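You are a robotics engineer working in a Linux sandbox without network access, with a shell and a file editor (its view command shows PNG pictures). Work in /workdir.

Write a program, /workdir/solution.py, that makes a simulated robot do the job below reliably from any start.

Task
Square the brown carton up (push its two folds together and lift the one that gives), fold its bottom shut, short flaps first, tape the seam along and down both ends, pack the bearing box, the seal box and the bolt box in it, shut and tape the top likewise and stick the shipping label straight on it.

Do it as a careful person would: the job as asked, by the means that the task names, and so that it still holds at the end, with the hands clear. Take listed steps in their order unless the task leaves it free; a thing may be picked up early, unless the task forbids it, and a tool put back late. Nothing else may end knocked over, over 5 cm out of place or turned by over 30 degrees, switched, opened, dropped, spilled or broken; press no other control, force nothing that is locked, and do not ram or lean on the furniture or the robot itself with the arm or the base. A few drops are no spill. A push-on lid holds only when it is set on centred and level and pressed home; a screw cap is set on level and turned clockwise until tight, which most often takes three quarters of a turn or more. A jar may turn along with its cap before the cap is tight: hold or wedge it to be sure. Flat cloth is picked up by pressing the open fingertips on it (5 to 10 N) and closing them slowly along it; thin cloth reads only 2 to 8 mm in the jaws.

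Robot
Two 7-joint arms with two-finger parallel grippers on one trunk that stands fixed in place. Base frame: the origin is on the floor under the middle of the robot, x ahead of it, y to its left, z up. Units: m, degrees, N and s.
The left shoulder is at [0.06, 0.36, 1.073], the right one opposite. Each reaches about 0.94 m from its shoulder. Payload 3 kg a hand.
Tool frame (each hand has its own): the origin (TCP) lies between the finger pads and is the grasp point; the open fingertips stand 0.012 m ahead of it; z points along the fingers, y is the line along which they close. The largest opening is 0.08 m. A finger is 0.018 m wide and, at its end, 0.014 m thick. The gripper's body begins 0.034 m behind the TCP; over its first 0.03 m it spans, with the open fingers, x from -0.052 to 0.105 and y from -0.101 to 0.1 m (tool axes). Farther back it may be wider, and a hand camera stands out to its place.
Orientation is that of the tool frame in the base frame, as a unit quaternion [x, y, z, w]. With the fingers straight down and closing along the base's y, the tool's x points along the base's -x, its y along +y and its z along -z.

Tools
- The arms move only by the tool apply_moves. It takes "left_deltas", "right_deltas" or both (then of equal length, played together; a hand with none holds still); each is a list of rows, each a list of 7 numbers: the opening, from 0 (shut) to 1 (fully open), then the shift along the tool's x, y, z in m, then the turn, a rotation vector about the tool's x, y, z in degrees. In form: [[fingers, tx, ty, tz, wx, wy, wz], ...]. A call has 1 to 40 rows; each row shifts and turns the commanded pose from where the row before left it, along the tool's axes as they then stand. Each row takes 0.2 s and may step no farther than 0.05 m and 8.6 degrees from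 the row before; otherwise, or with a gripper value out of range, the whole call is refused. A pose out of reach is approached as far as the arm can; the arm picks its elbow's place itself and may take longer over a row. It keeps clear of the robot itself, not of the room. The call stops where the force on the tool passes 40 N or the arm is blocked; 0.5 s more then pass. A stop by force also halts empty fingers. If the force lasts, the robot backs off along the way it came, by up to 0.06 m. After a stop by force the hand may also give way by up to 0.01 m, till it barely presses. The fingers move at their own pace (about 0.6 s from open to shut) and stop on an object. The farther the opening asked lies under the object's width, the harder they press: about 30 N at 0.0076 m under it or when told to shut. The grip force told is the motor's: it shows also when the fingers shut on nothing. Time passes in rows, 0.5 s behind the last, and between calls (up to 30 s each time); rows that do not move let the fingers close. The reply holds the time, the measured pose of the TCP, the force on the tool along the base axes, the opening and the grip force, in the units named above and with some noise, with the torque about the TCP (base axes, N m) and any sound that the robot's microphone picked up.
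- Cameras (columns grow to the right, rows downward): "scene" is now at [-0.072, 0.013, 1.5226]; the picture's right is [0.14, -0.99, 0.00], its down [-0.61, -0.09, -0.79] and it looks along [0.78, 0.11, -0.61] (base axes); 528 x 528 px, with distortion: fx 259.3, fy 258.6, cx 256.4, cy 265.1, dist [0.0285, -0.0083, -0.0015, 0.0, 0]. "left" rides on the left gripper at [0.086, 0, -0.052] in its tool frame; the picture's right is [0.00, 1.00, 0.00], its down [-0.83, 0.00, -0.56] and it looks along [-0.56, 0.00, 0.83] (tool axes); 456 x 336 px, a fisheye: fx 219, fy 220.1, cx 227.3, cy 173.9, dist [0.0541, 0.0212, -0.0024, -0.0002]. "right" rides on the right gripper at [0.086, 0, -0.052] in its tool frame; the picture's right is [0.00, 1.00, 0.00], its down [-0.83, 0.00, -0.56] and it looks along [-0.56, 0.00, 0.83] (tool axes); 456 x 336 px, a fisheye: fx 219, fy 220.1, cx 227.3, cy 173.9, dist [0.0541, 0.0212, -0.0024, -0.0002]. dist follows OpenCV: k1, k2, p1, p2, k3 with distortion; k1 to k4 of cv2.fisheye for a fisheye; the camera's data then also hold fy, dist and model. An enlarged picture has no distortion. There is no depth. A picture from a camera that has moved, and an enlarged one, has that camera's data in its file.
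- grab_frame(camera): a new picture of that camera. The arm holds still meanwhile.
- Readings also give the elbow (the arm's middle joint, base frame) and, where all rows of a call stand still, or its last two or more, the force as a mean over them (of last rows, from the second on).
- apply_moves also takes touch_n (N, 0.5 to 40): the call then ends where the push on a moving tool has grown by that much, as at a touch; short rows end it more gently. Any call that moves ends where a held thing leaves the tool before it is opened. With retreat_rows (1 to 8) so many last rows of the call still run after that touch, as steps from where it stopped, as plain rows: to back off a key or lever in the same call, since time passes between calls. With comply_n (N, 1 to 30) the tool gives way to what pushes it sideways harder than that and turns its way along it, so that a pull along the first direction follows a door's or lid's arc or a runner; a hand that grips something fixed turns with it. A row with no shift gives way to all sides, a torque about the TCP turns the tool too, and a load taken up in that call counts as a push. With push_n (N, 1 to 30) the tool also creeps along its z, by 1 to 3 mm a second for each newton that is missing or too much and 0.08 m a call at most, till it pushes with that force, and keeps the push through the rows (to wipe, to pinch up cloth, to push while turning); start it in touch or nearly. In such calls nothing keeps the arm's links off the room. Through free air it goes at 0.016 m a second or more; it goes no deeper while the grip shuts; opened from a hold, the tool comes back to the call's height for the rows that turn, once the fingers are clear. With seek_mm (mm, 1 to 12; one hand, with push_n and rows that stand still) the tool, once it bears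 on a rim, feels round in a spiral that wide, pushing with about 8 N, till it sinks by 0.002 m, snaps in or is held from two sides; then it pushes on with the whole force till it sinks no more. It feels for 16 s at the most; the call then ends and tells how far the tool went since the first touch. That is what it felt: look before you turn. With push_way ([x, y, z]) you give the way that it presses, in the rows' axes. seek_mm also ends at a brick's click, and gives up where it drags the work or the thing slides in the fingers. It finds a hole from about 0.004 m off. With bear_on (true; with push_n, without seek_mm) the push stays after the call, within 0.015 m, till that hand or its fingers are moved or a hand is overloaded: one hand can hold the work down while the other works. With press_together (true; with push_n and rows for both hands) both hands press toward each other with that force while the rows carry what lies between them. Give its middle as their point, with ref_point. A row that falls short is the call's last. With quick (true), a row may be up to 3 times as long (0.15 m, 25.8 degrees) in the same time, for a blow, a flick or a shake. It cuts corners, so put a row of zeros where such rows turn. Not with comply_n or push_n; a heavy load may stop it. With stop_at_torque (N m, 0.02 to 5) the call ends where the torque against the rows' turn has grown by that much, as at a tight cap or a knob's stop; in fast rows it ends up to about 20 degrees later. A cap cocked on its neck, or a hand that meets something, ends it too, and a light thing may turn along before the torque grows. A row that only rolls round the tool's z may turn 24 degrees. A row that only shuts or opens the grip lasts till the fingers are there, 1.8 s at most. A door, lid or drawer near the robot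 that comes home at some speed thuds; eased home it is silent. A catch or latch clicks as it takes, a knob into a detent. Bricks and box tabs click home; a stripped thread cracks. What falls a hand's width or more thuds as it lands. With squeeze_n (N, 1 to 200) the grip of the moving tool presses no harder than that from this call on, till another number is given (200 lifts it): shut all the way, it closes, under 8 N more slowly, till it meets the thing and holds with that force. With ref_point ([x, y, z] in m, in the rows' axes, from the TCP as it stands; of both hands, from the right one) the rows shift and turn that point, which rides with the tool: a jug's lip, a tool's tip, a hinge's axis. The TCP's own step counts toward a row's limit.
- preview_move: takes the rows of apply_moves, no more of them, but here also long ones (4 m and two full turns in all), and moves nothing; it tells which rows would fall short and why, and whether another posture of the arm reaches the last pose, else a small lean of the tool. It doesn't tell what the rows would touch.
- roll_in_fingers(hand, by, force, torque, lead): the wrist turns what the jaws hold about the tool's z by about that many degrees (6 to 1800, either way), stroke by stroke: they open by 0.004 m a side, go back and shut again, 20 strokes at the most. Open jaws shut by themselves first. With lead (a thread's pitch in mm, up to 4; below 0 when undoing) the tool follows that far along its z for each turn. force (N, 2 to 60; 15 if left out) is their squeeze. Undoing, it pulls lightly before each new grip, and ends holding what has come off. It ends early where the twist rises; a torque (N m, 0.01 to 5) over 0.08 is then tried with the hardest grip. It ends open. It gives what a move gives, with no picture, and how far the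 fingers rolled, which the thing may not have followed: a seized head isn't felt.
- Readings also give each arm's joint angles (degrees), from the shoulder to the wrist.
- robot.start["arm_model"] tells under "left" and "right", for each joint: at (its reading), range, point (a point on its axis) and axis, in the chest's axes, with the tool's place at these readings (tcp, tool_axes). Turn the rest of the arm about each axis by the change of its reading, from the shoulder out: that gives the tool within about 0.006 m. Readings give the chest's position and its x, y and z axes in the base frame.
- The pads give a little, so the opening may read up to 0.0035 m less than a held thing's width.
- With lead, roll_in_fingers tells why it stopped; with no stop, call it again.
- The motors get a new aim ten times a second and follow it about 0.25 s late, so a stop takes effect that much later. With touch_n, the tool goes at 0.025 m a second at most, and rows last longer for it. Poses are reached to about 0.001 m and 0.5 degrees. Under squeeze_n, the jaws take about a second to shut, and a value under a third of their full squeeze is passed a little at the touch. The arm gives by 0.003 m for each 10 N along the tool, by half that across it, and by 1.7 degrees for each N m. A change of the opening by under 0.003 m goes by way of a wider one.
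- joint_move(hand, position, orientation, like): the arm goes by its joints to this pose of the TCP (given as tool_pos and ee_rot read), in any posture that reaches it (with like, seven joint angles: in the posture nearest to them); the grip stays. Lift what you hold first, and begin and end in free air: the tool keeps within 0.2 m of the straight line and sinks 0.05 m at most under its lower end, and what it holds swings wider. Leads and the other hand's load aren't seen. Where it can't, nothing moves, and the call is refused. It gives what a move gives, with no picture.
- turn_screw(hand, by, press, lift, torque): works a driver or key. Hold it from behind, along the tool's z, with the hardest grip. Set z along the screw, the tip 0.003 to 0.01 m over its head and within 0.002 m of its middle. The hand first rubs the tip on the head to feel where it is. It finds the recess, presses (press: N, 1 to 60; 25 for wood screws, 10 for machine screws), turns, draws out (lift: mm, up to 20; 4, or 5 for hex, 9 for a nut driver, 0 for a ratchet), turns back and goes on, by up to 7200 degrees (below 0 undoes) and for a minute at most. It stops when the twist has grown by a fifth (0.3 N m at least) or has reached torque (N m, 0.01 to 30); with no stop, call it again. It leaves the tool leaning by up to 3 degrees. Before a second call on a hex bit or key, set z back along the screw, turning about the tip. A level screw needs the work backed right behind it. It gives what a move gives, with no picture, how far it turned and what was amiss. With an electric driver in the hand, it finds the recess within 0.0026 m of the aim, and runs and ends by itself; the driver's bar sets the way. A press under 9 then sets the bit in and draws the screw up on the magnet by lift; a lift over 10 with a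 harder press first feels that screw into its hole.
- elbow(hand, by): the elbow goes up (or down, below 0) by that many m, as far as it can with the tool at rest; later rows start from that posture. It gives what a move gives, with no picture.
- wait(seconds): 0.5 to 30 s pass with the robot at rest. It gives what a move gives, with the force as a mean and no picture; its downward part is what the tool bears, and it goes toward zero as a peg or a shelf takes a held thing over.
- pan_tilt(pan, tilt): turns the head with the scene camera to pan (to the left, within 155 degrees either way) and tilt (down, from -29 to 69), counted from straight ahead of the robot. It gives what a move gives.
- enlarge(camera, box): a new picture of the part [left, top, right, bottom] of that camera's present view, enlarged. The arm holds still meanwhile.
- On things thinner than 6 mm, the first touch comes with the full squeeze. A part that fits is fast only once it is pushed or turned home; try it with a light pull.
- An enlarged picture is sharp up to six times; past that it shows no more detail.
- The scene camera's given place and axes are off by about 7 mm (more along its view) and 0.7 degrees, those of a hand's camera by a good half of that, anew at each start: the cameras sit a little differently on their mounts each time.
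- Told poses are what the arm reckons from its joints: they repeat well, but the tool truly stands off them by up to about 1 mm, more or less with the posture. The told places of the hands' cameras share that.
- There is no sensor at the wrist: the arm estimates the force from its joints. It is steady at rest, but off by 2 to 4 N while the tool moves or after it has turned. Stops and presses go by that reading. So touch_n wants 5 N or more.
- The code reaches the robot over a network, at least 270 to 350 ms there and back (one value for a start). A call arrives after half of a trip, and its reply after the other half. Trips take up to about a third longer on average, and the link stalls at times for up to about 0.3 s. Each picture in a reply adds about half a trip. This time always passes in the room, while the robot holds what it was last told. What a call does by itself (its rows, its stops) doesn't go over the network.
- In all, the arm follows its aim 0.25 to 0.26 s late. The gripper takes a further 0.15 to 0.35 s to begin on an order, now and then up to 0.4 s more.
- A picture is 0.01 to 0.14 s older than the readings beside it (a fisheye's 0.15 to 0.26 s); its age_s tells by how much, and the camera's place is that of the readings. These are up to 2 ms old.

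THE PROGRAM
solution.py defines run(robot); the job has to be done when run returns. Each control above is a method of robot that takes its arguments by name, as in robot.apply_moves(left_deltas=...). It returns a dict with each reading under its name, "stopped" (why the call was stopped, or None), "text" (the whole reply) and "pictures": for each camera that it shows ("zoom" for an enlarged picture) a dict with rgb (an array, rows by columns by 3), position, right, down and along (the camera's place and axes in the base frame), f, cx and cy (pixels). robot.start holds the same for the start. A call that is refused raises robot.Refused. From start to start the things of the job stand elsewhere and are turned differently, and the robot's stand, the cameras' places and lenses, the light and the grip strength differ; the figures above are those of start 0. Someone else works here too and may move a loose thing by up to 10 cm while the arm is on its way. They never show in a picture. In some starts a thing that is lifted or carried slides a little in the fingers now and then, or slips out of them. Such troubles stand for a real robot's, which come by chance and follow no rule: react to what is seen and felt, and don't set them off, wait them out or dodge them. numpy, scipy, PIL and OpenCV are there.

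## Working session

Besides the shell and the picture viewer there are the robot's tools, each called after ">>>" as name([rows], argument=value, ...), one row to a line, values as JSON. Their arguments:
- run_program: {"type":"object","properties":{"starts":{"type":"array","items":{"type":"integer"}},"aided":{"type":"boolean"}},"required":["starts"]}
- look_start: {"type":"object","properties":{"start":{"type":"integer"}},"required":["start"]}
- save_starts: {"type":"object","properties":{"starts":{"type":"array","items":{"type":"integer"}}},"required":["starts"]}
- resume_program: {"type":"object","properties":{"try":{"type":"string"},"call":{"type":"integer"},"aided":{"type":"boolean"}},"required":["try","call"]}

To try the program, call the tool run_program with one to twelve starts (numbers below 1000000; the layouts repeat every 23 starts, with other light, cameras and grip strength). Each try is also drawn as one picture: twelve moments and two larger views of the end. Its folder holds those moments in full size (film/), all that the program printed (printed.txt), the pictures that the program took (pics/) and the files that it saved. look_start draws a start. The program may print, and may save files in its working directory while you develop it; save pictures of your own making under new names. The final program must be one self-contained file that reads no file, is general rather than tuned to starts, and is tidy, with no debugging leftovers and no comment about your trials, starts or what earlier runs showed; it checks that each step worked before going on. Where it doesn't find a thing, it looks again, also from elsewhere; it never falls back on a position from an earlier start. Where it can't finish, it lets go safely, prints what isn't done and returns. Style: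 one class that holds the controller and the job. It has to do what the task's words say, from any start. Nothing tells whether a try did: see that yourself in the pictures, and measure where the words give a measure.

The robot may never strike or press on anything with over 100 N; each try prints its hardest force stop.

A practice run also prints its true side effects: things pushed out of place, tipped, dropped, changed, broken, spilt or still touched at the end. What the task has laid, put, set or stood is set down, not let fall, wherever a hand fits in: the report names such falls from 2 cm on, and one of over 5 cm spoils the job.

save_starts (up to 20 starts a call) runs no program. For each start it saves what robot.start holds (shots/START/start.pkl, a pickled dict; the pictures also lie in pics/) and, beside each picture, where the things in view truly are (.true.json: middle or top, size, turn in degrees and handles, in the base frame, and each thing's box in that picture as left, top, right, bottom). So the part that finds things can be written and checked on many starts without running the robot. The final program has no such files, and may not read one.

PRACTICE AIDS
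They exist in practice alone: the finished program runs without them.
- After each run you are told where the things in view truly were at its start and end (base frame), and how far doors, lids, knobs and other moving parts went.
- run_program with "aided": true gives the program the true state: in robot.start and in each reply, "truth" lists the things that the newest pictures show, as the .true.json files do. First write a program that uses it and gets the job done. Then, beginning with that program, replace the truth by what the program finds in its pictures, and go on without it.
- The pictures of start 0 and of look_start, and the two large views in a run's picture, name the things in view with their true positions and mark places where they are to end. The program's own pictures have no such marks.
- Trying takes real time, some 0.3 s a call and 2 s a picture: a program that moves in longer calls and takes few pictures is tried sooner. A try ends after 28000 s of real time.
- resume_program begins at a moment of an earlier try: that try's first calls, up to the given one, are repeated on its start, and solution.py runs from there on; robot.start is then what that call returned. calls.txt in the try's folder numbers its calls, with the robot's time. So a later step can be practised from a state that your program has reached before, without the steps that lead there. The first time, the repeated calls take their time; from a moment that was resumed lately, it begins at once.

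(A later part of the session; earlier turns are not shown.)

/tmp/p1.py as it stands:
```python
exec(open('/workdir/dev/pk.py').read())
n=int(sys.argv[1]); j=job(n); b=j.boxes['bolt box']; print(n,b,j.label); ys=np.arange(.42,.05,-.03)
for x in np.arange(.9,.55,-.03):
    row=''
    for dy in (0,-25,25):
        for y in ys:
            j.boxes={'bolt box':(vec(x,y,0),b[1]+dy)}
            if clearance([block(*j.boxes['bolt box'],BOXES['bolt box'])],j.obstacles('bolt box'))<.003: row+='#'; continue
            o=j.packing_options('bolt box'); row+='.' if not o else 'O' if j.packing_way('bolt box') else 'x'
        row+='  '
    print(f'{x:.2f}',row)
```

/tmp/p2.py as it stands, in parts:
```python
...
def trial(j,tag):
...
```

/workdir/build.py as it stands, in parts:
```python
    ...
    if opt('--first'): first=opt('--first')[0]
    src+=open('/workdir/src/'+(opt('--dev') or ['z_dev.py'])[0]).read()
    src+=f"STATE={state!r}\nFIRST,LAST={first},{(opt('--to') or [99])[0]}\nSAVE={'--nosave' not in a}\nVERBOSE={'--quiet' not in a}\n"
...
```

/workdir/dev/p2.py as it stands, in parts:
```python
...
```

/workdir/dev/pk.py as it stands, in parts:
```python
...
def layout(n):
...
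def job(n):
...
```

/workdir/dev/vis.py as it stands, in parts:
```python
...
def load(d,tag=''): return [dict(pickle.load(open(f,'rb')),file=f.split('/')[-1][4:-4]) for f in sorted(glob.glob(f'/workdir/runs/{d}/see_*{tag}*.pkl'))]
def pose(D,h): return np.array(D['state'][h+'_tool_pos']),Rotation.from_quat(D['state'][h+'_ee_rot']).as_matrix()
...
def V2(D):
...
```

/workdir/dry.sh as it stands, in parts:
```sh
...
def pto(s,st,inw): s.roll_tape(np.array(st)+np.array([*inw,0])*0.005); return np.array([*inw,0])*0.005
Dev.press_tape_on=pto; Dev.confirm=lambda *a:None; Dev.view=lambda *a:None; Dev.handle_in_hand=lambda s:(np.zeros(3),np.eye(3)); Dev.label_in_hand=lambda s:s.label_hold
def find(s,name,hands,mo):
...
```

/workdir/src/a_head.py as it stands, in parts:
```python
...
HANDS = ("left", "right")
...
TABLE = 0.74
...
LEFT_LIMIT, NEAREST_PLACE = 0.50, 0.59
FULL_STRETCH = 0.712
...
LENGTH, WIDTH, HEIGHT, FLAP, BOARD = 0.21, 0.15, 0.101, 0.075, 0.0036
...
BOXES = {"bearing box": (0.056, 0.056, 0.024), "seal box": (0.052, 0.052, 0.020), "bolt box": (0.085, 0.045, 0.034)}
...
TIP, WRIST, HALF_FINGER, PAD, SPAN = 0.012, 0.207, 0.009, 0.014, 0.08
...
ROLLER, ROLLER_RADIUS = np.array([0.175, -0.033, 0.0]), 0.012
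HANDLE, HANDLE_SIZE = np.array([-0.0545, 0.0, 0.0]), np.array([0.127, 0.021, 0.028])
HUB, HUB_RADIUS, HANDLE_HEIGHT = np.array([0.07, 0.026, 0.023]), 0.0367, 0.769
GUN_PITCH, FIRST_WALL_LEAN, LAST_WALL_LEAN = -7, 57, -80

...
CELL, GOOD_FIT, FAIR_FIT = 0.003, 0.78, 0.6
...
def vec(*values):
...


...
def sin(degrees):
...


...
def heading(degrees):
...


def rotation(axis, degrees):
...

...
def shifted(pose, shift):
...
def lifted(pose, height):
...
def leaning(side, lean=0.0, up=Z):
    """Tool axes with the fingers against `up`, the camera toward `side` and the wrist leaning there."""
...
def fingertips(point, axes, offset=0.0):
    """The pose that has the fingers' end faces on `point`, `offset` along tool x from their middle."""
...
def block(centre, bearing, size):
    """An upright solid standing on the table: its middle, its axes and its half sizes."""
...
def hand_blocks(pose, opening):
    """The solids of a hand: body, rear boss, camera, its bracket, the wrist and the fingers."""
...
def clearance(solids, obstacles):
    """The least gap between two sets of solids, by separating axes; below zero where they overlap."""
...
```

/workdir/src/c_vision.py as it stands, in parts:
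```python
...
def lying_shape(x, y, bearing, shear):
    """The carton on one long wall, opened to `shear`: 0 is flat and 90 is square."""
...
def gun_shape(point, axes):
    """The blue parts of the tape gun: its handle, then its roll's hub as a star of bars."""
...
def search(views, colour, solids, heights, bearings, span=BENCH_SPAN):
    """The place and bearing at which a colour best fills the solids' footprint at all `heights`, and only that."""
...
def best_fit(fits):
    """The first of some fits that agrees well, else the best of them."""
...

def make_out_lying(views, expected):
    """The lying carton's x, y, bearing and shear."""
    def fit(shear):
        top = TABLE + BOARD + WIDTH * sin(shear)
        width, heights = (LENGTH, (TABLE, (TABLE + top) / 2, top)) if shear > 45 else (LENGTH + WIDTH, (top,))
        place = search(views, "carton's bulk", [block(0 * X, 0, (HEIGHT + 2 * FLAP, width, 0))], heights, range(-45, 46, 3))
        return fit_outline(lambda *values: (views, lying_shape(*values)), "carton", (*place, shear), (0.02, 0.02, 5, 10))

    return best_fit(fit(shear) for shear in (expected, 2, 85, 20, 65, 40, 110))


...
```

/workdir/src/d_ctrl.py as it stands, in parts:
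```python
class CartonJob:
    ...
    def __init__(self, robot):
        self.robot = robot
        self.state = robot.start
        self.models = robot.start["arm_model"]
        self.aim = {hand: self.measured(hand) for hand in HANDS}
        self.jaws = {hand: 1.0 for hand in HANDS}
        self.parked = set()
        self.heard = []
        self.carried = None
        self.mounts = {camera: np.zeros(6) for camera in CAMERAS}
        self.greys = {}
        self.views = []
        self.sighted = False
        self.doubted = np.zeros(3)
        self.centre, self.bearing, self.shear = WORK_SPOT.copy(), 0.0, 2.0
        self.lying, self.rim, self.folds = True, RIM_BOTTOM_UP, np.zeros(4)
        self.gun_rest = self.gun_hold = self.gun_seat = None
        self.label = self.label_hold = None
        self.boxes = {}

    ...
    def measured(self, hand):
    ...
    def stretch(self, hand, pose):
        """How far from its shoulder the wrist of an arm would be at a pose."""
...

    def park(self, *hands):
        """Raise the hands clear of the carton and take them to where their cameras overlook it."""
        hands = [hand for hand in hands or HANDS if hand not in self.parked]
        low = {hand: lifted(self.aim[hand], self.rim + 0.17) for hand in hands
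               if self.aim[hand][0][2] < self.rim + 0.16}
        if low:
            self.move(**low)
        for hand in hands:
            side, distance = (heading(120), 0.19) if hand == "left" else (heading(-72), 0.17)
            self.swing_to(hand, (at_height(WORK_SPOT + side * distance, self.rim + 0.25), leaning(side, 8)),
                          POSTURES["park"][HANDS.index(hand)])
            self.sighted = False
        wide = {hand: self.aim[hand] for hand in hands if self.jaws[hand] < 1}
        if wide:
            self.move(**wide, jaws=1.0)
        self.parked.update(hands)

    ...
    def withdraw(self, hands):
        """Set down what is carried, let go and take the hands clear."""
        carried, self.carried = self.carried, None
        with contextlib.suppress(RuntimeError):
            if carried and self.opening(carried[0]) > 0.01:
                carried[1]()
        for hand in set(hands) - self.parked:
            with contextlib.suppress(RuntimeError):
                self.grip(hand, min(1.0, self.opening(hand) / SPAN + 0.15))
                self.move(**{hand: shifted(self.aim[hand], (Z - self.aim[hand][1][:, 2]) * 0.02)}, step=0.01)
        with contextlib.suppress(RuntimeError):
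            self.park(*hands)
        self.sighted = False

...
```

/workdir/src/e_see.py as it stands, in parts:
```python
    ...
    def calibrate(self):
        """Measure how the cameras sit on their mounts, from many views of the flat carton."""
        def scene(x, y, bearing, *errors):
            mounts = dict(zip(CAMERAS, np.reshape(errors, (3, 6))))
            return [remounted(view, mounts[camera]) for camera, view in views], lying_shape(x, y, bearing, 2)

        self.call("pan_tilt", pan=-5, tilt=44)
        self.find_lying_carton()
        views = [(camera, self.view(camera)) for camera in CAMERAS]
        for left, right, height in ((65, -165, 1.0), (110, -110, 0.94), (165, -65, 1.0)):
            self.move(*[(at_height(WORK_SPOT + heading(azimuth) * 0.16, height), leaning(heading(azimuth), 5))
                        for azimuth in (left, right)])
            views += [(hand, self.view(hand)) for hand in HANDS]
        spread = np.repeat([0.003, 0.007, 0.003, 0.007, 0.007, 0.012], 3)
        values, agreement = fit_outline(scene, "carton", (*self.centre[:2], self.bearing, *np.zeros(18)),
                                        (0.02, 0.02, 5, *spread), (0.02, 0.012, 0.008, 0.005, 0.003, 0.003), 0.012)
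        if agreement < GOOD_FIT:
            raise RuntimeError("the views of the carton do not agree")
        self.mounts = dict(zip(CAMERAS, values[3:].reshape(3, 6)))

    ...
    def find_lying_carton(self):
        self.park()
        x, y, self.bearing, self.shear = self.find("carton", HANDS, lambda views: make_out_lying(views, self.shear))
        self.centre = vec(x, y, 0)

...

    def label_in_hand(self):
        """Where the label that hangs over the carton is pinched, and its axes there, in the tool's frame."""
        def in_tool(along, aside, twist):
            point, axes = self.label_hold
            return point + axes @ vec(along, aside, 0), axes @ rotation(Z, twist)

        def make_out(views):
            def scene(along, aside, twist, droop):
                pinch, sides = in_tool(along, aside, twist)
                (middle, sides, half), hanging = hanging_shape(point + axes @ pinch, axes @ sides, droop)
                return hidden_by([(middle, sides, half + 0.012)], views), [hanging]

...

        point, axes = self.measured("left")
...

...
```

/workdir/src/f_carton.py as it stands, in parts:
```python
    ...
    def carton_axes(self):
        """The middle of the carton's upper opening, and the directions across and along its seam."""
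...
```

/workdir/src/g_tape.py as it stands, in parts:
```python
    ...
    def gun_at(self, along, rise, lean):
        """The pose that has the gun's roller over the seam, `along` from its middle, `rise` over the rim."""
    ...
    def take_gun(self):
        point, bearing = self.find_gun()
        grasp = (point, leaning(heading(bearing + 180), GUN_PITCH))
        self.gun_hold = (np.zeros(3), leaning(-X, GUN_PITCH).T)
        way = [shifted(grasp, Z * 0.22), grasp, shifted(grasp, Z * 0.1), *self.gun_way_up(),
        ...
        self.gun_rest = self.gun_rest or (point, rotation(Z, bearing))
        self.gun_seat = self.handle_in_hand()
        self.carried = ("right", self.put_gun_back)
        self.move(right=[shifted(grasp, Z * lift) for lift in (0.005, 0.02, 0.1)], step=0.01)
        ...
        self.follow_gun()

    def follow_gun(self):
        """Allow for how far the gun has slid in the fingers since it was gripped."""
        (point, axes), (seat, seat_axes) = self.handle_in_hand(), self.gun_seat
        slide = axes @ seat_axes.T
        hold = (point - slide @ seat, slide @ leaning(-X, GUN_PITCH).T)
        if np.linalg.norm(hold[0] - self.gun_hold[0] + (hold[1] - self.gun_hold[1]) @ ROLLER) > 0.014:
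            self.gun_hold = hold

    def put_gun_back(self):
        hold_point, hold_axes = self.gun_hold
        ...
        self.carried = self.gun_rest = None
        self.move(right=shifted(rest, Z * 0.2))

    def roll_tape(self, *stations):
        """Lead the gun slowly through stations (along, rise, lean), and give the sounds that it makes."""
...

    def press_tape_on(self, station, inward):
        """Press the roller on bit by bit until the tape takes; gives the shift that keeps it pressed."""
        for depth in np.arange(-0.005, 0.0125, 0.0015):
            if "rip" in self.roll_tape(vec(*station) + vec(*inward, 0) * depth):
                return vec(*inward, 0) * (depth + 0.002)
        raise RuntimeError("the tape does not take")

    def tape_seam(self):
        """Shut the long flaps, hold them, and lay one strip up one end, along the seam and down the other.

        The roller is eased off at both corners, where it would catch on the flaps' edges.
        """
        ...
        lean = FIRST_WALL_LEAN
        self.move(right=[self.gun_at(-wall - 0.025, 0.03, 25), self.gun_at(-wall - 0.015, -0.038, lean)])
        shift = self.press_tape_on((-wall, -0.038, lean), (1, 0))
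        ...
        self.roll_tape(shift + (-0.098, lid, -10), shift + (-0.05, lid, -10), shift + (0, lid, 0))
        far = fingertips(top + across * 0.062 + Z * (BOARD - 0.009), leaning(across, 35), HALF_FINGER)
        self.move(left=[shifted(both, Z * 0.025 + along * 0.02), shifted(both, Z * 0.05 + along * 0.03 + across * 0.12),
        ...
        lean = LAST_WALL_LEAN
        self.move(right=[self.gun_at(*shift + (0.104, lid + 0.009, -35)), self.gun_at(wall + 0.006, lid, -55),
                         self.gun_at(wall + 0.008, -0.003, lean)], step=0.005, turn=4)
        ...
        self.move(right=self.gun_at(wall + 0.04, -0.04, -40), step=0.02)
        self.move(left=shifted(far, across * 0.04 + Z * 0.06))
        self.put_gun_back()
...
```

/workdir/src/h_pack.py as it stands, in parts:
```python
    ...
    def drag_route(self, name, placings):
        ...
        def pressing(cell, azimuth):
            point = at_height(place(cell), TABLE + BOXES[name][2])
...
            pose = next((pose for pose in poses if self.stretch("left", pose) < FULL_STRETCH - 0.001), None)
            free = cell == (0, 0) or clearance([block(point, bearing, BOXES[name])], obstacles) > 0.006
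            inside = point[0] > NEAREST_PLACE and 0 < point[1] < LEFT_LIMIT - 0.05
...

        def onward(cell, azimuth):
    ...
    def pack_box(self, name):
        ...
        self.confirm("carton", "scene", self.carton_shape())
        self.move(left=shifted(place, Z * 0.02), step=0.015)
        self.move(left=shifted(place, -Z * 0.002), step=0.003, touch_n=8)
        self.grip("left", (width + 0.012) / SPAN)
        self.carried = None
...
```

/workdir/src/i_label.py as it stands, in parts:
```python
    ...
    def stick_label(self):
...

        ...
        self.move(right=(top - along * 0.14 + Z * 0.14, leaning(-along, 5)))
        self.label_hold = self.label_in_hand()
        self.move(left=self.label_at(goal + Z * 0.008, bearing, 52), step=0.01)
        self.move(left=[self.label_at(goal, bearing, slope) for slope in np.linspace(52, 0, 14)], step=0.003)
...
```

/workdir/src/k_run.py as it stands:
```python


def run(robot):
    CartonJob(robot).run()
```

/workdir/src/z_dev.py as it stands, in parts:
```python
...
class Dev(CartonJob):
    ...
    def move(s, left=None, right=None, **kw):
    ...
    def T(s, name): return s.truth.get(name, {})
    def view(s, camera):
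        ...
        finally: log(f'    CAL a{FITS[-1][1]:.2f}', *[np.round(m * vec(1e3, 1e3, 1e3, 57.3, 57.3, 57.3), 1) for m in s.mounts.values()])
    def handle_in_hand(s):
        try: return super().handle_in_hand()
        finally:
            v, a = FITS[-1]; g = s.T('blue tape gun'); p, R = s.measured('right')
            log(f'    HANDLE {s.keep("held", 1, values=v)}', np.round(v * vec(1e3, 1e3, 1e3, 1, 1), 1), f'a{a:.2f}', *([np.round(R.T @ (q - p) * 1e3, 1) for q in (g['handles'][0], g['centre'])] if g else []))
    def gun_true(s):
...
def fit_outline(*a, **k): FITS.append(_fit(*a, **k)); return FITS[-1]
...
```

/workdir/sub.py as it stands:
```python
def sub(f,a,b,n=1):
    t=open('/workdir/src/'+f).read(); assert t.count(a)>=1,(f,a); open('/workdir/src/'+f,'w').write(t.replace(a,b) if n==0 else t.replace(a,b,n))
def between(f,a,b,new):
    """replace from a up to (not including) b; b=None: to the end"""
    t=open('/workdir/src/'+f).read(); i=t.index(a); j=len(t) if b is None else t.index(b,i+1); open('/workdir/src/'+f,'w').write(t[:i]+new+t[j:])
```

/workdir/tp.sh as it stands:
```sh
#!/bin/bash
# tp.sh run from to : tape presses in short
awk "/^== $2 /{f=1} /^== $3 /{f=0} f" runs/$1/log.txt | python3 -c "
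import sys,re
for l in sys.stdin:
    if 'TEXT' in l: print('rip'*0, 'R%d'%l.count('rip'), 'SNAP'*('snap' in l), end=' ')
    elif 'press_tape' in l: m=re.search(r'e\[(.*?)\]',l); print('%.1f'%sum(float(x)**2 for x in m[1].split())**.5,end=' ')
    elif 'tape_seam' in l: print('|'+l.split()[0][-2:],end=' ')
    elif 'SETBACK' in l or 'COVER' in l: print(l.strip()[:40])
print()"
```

```bash
cd /workdir && cat > /tmp/v1.py <<'E'
exec(open('/workdir/dev/vis.py').read())
for d in ('061_start9','062_start0','062_start3','062_start4'):
  for D in load(d,'held'):
    if 'label' in D['file']: continue
    v=[dict(V2(D)[0],screens=[])]; p,R=pose(D,'right'); out=[]
    for ext,cut in ((.04,0),(.04,1)):
        V=v if not cut else [dict(v[0],field=v[0]['field']*(np.indices(v[0]['field'].shape)[0]<v[0]['centre'][1]+70).astype(np.float32))]
        def scene(y,z,pi,ya):
            (m,a,h),=gun_shape(p+R@vec(0,y,z),R@rotation(Y,pi)@rotation(Z,ya)@leaning(-X,GUN_PITCH).T)[:1]
            return V,[(m,a,h+(ext,0,0))]
        val,a=fit_outline(scene,'tape gun',np.zeros(4),(0.003, 0.005, 8, 2),(0.012, 0.008, 0.005, 0.003, 0.002, 0.002), 0.002)
        A=rotation(Y,val[2])@rotation(Z,val[3])@leaning(-X,GUN_PITCH).T
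        out+=[np.round(val*vec(1e3,1e3,1,1),1),round(a,2),np.round((vec(0,*val[:2])+A@ROLLER-leaning(-X,GUN_PITCH).T@ROLLER)*1e3)]
    g=D['truth']['blue tape gun']; h,c=[R.T@(q-p)*1e3 for q in (g['handles'][0],g['centre'])]
    print(d[-1],D['file'][:3],*out,'| true',np.round(c+(c-h)*1.52-(-175,43,-21)))
E
python3 /tmp/v1.py
```

```text
9 018 [-0.3  3.9  0.6  0.4] 0.85 [ 0. -2.  6.] [-0.1  2.4 -0.7  0.2] 1.0 [ 0. -1.  0.] | true [ 0.  1. -1.]
9 019 [-1.3  6.2  2.4  0.4] 0.86 [-1. -2. 13.] [-1.   2.8 -0.5  0.1] 1.0 [ 0. -1.  1.] | true [ 2. -0.  0.]
9 083 [-0.1  3.6  0.2  0.8] 0.86 [ 0. -2.  4.] [ 0.1  2.6 -0.8  0.6] 1.0 [ 1. -2.  0.] | true [-0. -1.  0.]
9 084 [-1.3  6.4  2.6  0.4] 0.87 [-1. -2. 14.] [-1.   2.9 -0.4  0.1] 1.0 [ 0. -1.  2.] | true [ 2.  1. -0.]
0 018 [-1.4  5.7  1.1  0.3] 0.8 [-0. -2.  9.] [-1.1  3.5 -0.9  0.1] 1.0 [ 0. -1.  1.] | true [-2.  1. -1.]
0 019 [-1.8 11.7  9.9  2. ] 0.92 [ 0. -8. 42.] [-0.8  2.5 -0.9  0.7] 1.0 [ 1. -3. -0.] | true [-0.  0. -2.]
3 020 [0.3 5.6 0.1 0.6] 0.76 [ 0. -1.  6.] [ 0.5  4.1 -1.3  0.5] 1.0 [ 1. -1.  0.] | true [-0.  0.  1.]
3 023 [0.3 5.7 0.2 0.2] 0.78 [ 0. -0.  6.] [ 0.5  3.7 -1.6  0.1] 1.0 [ 1.  0. -1.] | true [ 3.  2. -0.]
3 024 [2.1 7.  1.8 0.4] 0.73 [-0.  1. 12.] [ 2.3  4.1 -0.8  0.3] 1.0 [0. 1. 2.] | true [2. 1. 1.]
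3 069 [0.4 5.6 0.3 0.3] 0.78 [ 0. -0.  7.] [ 0.5  3.6 -1.5  0.1] 1.0 [ 1.  0. -1.] | true [3. 1. 0.]
3 070 [2.5 6.4 1.8 0.7] 0.73 [-0.  0. 12.] [ 2.7  3.4 -0.8  0.5] 1.0 [1. 1. 1.] | true [ 2. -1.  0.]
4 019 [ 2.4  5.4 -0.7  0.1] 0.75 [0. 2. 3.] [ 2.5  4.1 -1.8  0.1] 1.0 [ 1.  2. -1.] | true [1. 2. 1.]
4 020 [1.6 9.4 1.7 0.3] 0.75 [-0.  1. 15.] [ 1.6  5.9 -1.1  0.3] 1.0 [1. 1. 2.] | true [ 1. -2. -1.]
4 026 [ 2.4  5.2 -0.5 -0.1] 0.74 [0. 3. 4.] [ 2.5  4.2 -1.4 -0.1] 1.0 [ 1.  3. -0.] | true [ 0. -0.  1.]
4 027 [1.3 9.6 1.7 0.5] 0.76 [-0. -0. 15.] [ 1.5  6.1 -1.   0.3] 1.0 [1. 1. 3.] | true [0. 1. 1.]
4 033 [ 2.3  4.9 -0.8  0. ] 0.75 [0. 2. 3.] [ 2.3  3.8 -1.7  0.1] 1.0 [ 1.  2. -1.] | true [-1.  1. -0.]
4 034 [1.6 9.2 1.5 0.4] 0.75 [-0.  0. 14.] [ 1.7  6.2 -1.   0.4] 1.0 [1. 1. 3.] | true [ 1. -1.  0.]
4 079 [ 2.1  4.5 -0.8 -0. ] 0.77 [0. 2. 2.] [ 2.1  3.5 -1.7 -0.1] 1.0 [ 1.  2. -2.] | true [ 0.  2. -0.]
4 080 [1.5 8.7 1.4 0.6] 0.75 [-0. -0. 13.] [ 1.7  5.8 -0.8  0.5] 1.0 [1. 0. 3.] | true [ 1. -3. -2.]
```

```bash
cd /workdir && cat > /tmp/e.py <<'E'
from sub import *
between('e_see.py','    def handle_in_hand','    def label_in_hand','''    def gun_in_hand(self):
        """The held gun's grasp point and axes in the tool's frame, from the sides of its handle behind the fingers."""
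        def in_tool(y, z, pitch, yaw):
            return vec(0, y, z), rotation(Y, pitch) @ rotation(Z, yaw) @ GUN_IN_TOOL

        def scene(*values):
            grasp, sides = in_tool(*values)
            return views, [(point + axes @ (grasp + sides @ HANDLE), axes @ sides, HANDLE_SIZE * (0.8, 0.5, 0.36))]

        point, axes = self.measured("right")
        views = [dict(self.view("right"), screens=[(point, axes, vec(0.026, 0.05, 0.012))])]
        values, agreement = fit_outline(scene, "tape gun", np.zeros(4), (0.003, 0.005, 8, 2),
                                        (0.012, 0.008, 0.005, 0.003, 0.002, 0.002), 0.002)
        if agreement < FAIR_FIT:
            raise RuntimeError("the tape gun does not sit in the hand")
        return in_tool(*values)

''')
between('g_tape.py','    def follow_gun','    def put_gun_back','''    def follow_gun(self):
        """Allow for it if the gun has slid in the fingers."""
        point, axes = self.gun_in_hand()
        if np.linalg.norm(point - self.gun_hold[0] + (axes - self.gun_hold[1]) @ ROLLER) > 0.006:
            self.gun_hold = (point, axes)

''')
sub('g_tape.py','        self.gun_seat = self.handle_in_hand()\n','')
sub('g_tape.py','(np.zeros(3), leaning(-X, GUN_PITCH).T)','(np.zeros(3), GUN_IN_TOOL)')
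sub('g_tape.py','leaning(heading(bearing + 180), GUN_PITCH))','rotation(Z, bearing) @ GUN_IN_TOOL.T)')
sub('d_ctrl.py','self.gun_rest = self.gun_hold = self.gun_seat = None','self.gun_rest = self.gun_hold = None')
sub('a_head.py','GUN_PITCH, FIRST_WALL_LEAN, LAST_WALL_LEAN = -7, 57, -80','GUN_IN_TOOL = Rotation.from_euler("y", 187, degrees=True).as_matrix()\nFIRST_WALL_LEAN, LAST_WALL_LEAN = 57, -80')
between('g_tape.py','    def press_tape_on','    def tape_seam','''    def press_tape_on(self, station, inward):
        """Press the roller on bit by bit until the tape takes or it bears firmly; gives the shift that keeps it so."""
        _, _, along = self.carton_axes()
        for depth in np.arange(-0.0095, 0.0135, 0.0015):
            sounds = self.roll_tape(vec(*station) + vec(*inward, 0) * depth)
            give = -self.give("right") @ (along * inward[0] + Z * inward[1])
            if "rip" in sounds or give > 0.003:
                return vec(*inward, 0) * (depth + min(0.002, 0.004 - give))
        raise RuntimeError("the tape does not take")

''')
between('g_tape.py','        self.move(right=[self.gun_at(-wall - 0.025, 0.03, 25)','        far = fingertips','''        self.move(right=[self.gun_at(-wall - 0.025, 0.03, 25), self.gun_at(-wall - 0.017, -0.042, lean)])
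        shift = self.press_tape_on((-wall, -0.042, lean), (1, 0))
        self.roll_tape(shift + (-wall, -0.042, lean), shift + (-wall, -0.004, lean))
        self.move(right=[self.gun_at(*shift + (-wall - 0.011, -0.002, lean)), self.gun_at(-wall - 0.006, lid + 0.004, 20),
                         self.gun_at(-0.108, lid + 0.011, 0), self.gun_at(-0.098, lid + 0.011, -10)], step=0.005, turn=4)
        shift = self.press_tape_on((-0.098, lid, -10), (0, -1))
        self.roll_tape(shift + (-0.098, lid, -10), shift + (-0.05, lid, -10), shift + (0, lid, 0))
''')
between('g_tape.py','        self.move(right=[self.gun_at(*shift + (0.104','        self.move(left=shifted(far, across * 0.04','''        self.move(right=[self.gun_at(*shift + (0.104, lid + 0.011, -35)), self.gun_at(wall + 0.009, lid + 0.002, -55),
                         self.gun_at(wall + 0.011, -0.003, lean)], step=0.005, turn=4)
        shift = self.press_tape_on((wall, -0.003, lean), (-1, 0))
        self.roll_tape(shift + (wall, -0.003, lean), shift + (wall, -0.038, lean))
        for lean in range(-52, -20, 3):
            if "snap" in self.roll_tape(shift + (wall, -0.032, lean)):
                break
        self.move(right=self.gun_at(wall + 0.04, -0.032, -40), step=0.02)
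''')
# calibrate
sub('e_see.py','''        self.find_lying_carton()
        views = [(camera''','''        self.park()
        views = [(camera''')
sub('e_see.py','''        values, agreement = fit_outline(scene, "carton", (*self.centre[:2], self.bearing, *np.zeros(18)),
''','''        place = search_lying([view for camera, view in views if camera in HANDS], 2)
        values, agreement = fit_outline(scene, "carton", (*place, *np.zeros(18)),
''')
between('c_vision.py','def make_out_lying','    return best_fit(fit(shear)','''def search_lying(views, shear):
    """Roughly the x, y and bearing of the lying carton, if it is opened to `shear`."""
    top = TABLE + BOARD + WIDTH * sin(shear)
    width, heights = (LENGTH, (TABLE, (TABLE + top) / 2, top)) if shear > 45 else (LENGTH + WIDTH, (top,))
    return search(views, "carton's bulk", [block(0 * X, 0, (HEIGHT + 2 * FLAP, width, 0))], heights, range(-45, 46, 3))


def make_out_lying(views, expected):
    """The lying carton's x, y, bearing and shear."""
    def fit(shear):
        return fit_outline(lambda *values: (views, lying_shape(*values)), "carton", (*search_lying(views, shear), shear),
                           (0.02, 0.02, 5, 10))

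''')
# park
sub('d_ctrl.py','''        low = {hand: lifted(self.aim[hand], self.rim + 0.17) for hand in hands
''','''        low = {hand: self.in_reach(hand, lifted(self.aim[hand], self.rim + 0.17)) for hand in hands
''')
sub('d_ctrl.py','''    def park(self, *hands):''','''    def in_reach(self, hand, pose):
        """A pose, drawn back toward the robot as far as the arm needs it."""
        poses = [shifted(pose, -X * back) for back in np.arange(0, 0.2, 0.01)]
        return next((pose for pose in poses if self.stretch(hand, pose) < FULL_STRETCH - 0.015), poses[-1])

    def park(self, *hands):''')
sub('g_tape.py','self.move(right=shifted(rest, Z * 0.2))','self.move(right=shifted(rest, Z * 0.1))')
# pressing
sub('h_pack.py','''            poses = (fingertips(point, leaning(heading(azimuth), -lean), -HALF_FINGER) for lean in range(0, 60, 2))
            pose = next((pose for pose in poses if self.stretch("left", pose) < FULL_STRETCH - 0.001), None)
            free = cell == (0, 0) or clearance([block(point, bearing, BOXES[name])], obstacles) > 0.006
            inside = point[0] > NEAREST_PLACE and 0 < point[1] < LEFT_LIMIT - 0.05
            return pose if pose and free and inside and clearance(hand_blocks(pose, 0.02), obstacles) > 0 else None
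''','''            free = clearance([block(point, bearing, BOXES[name])], obstacles) > 0.006
            if cell != (0, 0) and not (free and point[0] > NEAREST_PLACE and 0 < point[1] < LEFT_LIMIT - 0.05):
                return None
            poses = (fingertips(point, leaning(heading(azimuth), lean), math.copysign(HALF_FINGER, lean))
                     for lean in sorted(range(-59, 30, 2), key=abs))
            near = itertools.islice((pose for pose in poses if self.stretch("left", pose) < FULL_STRETCH - 0.001), 0, 24, 3)
            return next((pose for pose in near if clearance(hand_blocks(pose, 0.02), obstacles) > 0), None)
''')
sub('h_pack.py','''        self.move(left=shifted(place, Z * 0.02), step=0.015)
        self.move(left=shifted(place, -Z * 0.002), step=0.003, touch_n=8)
''','''        self.move(left=shifted(place, Z * 0.04), step=0.015)
        self.move(left=lifted(place, grasp[0][2] + BOARD - 0.004), step=0.003, touch_n=8)
''')
sub('z_dev.py','def handle_in_hand(s):\n        try: return super().handle_in_hand()','def gun_in_hand(s):\n        try: return super().gun_in_hand()')
sub('z_dev.py','vec(1e3, 1e3, 1e3, 1, 1), 1)','vec(1e3, 1e3, 1, 1), 1)')
E
PYTHONPATH=. python3 /tmp/e.py; sed -i 's/Dev.handle_in_hand=lambda s:(np.zeros(3),np.eye(3))/Dev.gun_in_hand=lambda s:s.gun_hold; G["search_lying"]=lambda *a:(.66,0,0)/' dry.sh
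cat > /tmp/v1.py <<'E'
exec(open('/workdir/dev/vis.py').read())
print(np.abs(GUN_IN_TOOL-leaning(-X,-7).T).max())
exec('class J:\n'+open('/workdir/src/e_see.py').read())
for d in ('061_start9','062_start0','062_start3','062_start4'):
  for D in load(d,'held'):
    if 'label' in D['file']: continue
    j=J(); j.view=lambda c:V2(D)[0]; j.measured=lambda h:pose(D,h); p,A=j.gun_in_hand(); print(np.round(p*1e3),np.round((p+(A-GUN_IN_TOOL)@ROLLER)*1e3),end=' ; ')
E
python3 /tmp/v1.py
```

```text
0.24373868681029479
[ 0. -0. -1.] [  0.  -1. -45.] ; [ 0. -1. -0.] [  0.  -2. -42.] ; [ 0.  0. -1.] [  1.  -2. -45.] ; [ 0. -1. -0.] [ -0.  -1. -42.] ; [ 0. -1.  1.] [  0.  -2. -42.] ; [ 0. -1. -0.] [  0.  -3. -42.] ; [0. 1. 1.] [  0.  -1. -43.] ; [0. 0. 1.] [  0.   0. -45.] ; [0. 2. 1.] [  0.   1. -42.] ; [0. 1. 1.] [  0.   0. -44.] ; [0. 3. 0.] [  0.   1. -43.] ; [0. 2. 1.] [  0.   2. -45.] ; [0. 2. 3.] [  0.   1. -41.] ; [0. 2. 1.] [  0.   3. -44.] ; [0. 2. 3.] [  0.   1. -39.] ; [0. 2. 1.] [  0.   2. -45.] ; [0. 2. 3.] [  0.   1. -40.] ; [0. 2. 0.] [  0.   2. -46.] ; [0. 2. 3.] [  0.   1. -40.] ; 
```

```bash
cd /workdir && sed -i 's/from_euler("y", 187/from_euler("y", 173/' src/a_head.py && python3 /tmp/v1.py; cat > /tmp/p5.py <<'E'
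exec(open('/tmp/p2.py').read().split("if __name__")[0])
for n,m,c in ((0,'seal box',(.625,.107)),(0,'bearing box',(.66,.09)),(3,'bearing box',(.64,.1)),(8,'bolt box',(.74,.1)),(8,'bolt box',(.80,.06)),(8,'seal box',(.6,.07)))[int(sys.argv[1])::2]:
    B,L=layout(n); B[m]=(vec(*c,0),B[m][1]); trial(job((B,L)),f'{n} {m} {c}')
E
(python3 /tmp/p5.py 0 & python3 /tmp/p5.py 1; wait); (python3 /tmp/p2.py 0,1,2,3 & python3 /tmp/p2.py 4,5,6,7,8; wait)
```

```text
6.938893903907228e-17
[ 0. -0.  1.] [-0. -2.  5.] ; [ 0. -1. -1.] [ 0. -2. -1.] ; [ 0. -0.  1.] [ 0. -2.  3.] ; [ 0. -1. -1.] [ 0. -1. -0.] ; [ 0. -1. -0.] [ 0. -2. -2.] ; [ 0. -1.  1.] [ 0. -3.  3.] ; [0. 0. 0.] [ 1. -1. -3.] ; [0. 0. 0.] [ 1.  0. -4.] ; [0. 2. 0.] [ 0.  1. -1.] ; [ 0.  1. -0.] [ 1.  0. -4.] ; [ 0.  3. -0.] [ 0.  1. -2.] ; [0. 2. 0.] [ 1.  2. -4.] ; [0. 2. 2.] [0. 1. 0.] ; [0. 2. 0.] [ 0.  3. -4.] ; [0. 2. 3.] [0. 1. 2.] ; [0. 2. 0.] [ 1.  2. -5.] ; [0. 2. 3.] [0. 1. 1.] ; [ 0.  2. -0.] [ 1.  2. -5.] ; [0. 2. 3.] [0. 0. 2.] ; 0 bearing box (0.66, 0.09) | bear (0.66,0.09)>(0.66,0.16) az90 m25 7s | bolt (0.92,0.16)>(0.82,0.18) az0 m14 5s
0 seal box (0.625, 0.107) | seal (0.62,0.11)>(0.62,0.17) az50 m25 6s | bolt (0.92,0.16)>(0.82,0.18) az0 m14 6s
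8 bolt box (0.74, 0.1) | bolt (0.74,0.10)>(0.79,0.10) az50 m25 4s
8 seal box (0.6, 0.07) | seal NOWAY [0.6  0.07] 0s | bolt (0.91,0.17)>(0.82,0.17) az0 m19 5s
3 bearing box (0.64, 0.1) | bear NOWAY [0.64 0.1 ] 13s | bolt (0.90,0.15)>(0.81,0.11) az0 m5 5s
8 bolt box (0.8, 0.06) | bolt (0.80,0.06)>(0.79,0.09) az90 m25 4s | bolt (0.78,0.09)>(0.78,0.10) az15 m25 1s
4 | bolt (0.90,0.25)>(0.83,0.37) az0 m24 4s
0 | bolt (0.92,0.16)>(0.82,0.18) az0 m14 6s
5 | bolt (0.91,0.17)>(0.82,0.19) az15 m9 2s
1 | bolt (0.89,0.22)>(0.83,0.22) az0 m24 2s
6 | bolt (0.92,0.19)>(0.83,0.19) az0 m19 2s
7 | bolt (0.92,0.16)>(0.80,0.16) az0 m14 5s
2 | bolt (0.92,0.17)>(0.83,0.20) az0 m17 10s
8 | bolt (0.91,0.17)>(0.82,0.17) az0 m19 5s
3 | bolt (0.90,0.15)>(0.81,0.11) az0 m5 5s
```

```bash
cd /workdir && ./build.py --nosave && ./dry.sh 2>&1 | grep -E "==|FAIL|SETBACK|Error|Trace|tape_seam|put_gun|pack_box|drag_box|park" | cut -c1-170 | awk '!s[$1]++' | head -30
```

```text
== 0 calibrating the cameras t=0
park:774             marg L54(j2) R61(j2) q4 82/96 q6 44/37 ely 0.28 gap 10 err 0 | [16,26,16,82,-7,74,-57] [2,16,20,96,-6,69,-67] hh 99
tape_seam:1323       marg L56(j6) R14(j7) q4 117/59 q6 23/31 ely 0.29 gap 171 err 0 | [9,25,27,117,-30,23,27] [-25,79,56,59,67,38,105] hh inf
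tape_seam:1325       marg L56(j6) R17(j7) q4 117/67 q6 23/34 ely 0.29 gap 212 err 0 | [9,25,27,117,-30,23,27] [-30,73,60,69,70,34,102] hh inf
tape_seam:1326       marg L56(j6) R15(j7) q4 117/66 q6 23/20 ely 0.29 gap 83 err 0 | [9,25,27,117,-30,23,27] [-51,64,86,105,84,20,20] hh 108
      HANDS tape_seam:1329 15
tape_seam:1336       marg L38(j2) R13(j5) q4 77/134 q6 64/32 ely 0.37 gap 94 err 0 | [-14,61,56,77,-13,64,-90] [-28,29,71,145,151,57,-93] hh inf
tape_seam:1339       marg L38(j2) R15(j5) q4 77/143 q6 64/56 ely 0.37 gap 170 err 0 | [-14,61,56,77,-13,64,-90] [-23,35,63,143,147,59,-96] hh inf
tape_seam:1341       marg L38(j2) R18(j5) q4 77/142 q6 64/50 ely 0.37 gap 127 err 0 | [-14,61,56,77,-13,64,-90] [-43,35,80,142,143,50,-64] hh inf
tape_seam:1343       marg L38(j2) R16(j5) q4 77/136 q6 64/41 ely 0.37 gap 104 err 0 | [-14,61,56,77,-13,64,-90] [-46,38,86,143,148,49,-56] hh inf
tape_seam:1344       marg L40(j2) R16(j5) q4 72/143 q6 68/49 ely 0.37 gap 152 err 0 | [-16,58,57,72,-11,72,-91] [-46,38,86,143,148,49,-56] hh inf
put_gun_back:1287    marg L41(j2) R9(j5) q4 72/91 q6 72/17 ely 0.37 gap 154 err 0 | [-16,58,57,72,-11,72,-91] [-23,49,25,91,-26,52,4] hh inf
pack_box:1461        marg L55(j2) R51(j4) q4 112/123 q6 66/67 ely 0.47 gap 476 err 0 | [-38,44,51,112,-70,66,-41] [-6,-7,2,123,8,67,-115] hh inf
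pack_box:1463        marg L47(j2) R51(j4) q4 109/123 q6 63/67 ely 0.47 gap 510 err 0 | [-34,52,46,109,-76,63,-37] [-6,-7,2,123,8,67,-115] hh inf
pack_box:1464        marg L47(j2) R51(j4) q4 109/123 q6 63/67 ely 0.47 gap 528 err 0 | [-34,52,46,109,-76,63,-37] [-6,-7,2,123,8,67,-115] hh inf
pack_box:1467        marg L48(j2) R51(j4) q4 109/123 q6 63/67 ely 0.47 gap 523 err 0 | [-35,49,47,110,-74,64,-38] [-6,-7,2,123,8,67,-115] hh inf
pack_box:1468        marg L39(j2) R51(j4) q4 54/123 q6 65/67 ely 0.47 gap 105 err 0 | [16,60,52,54,-58,104,-35] [-6,-7,2,123,8,67,-115] hh inf
drag_box:1437        marg L21(j2) R51(j4) q4 46/123 q6 33/67 ely 0.33 gap 481 err 0 | [0,78,27,46,-51,33,-144] [-6,-7,2,123,8,67,-115] hh inf
drag_box:1438        marg L19(j2) R51(j4) q4 42/123 q6 33/67 ely 0.33 gap 444 err 0 | [-3,75,36,49,-39,64,-154] [-6,-7,2,123,8,67,-115] hh inf
pack_box:1471        marg L15(j2) R51(j4) q4 66/123 q6 88/67 ely 0.29 gap 170 err 0 | [1,84,69,66,-82,88,-25] [-6,-7,2,123,8,67,-115] hh inf
pack_box:1472        marg L15(j2) R51(j4) q4 66/123 q6 88/67 ely 0.28 gap 204 err 0 | [1,84,69,66,-82,88,-25] [-6,-7,2,123,8,67,-115] hh inf
pack_box:1474        marg L17(j2) R51(j4) q4 65/123 q6 89/67 ely 0.29 gap 141 err 0 | [0,69,78,65,-74,103,-28] [-6,-7,2,123,8,67,-115] hh inf
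```

```bash
cd /workdir && grep -h "held label" runs/062*/log.txt | cut -c1-120; cat > /tmp/e.py <<'E'
from sub import *
sub('i_label.py','''        self.label_hold = self.label_in_hand()
''','''        with contextlib.suppress(RuntimeError):
            self.label_hold = self.label_in_hand()
''')
E
PYTHONPATH=. python3 /tmp/e.py; ./build.py --quiet
```

```text
    SEE 76 held label [ 3 -4  0 11] a0.94 err None cpu 0.0
    SEE 84 held label [ 3 -1  0 11] a0.96 err None cpu 0.0
```

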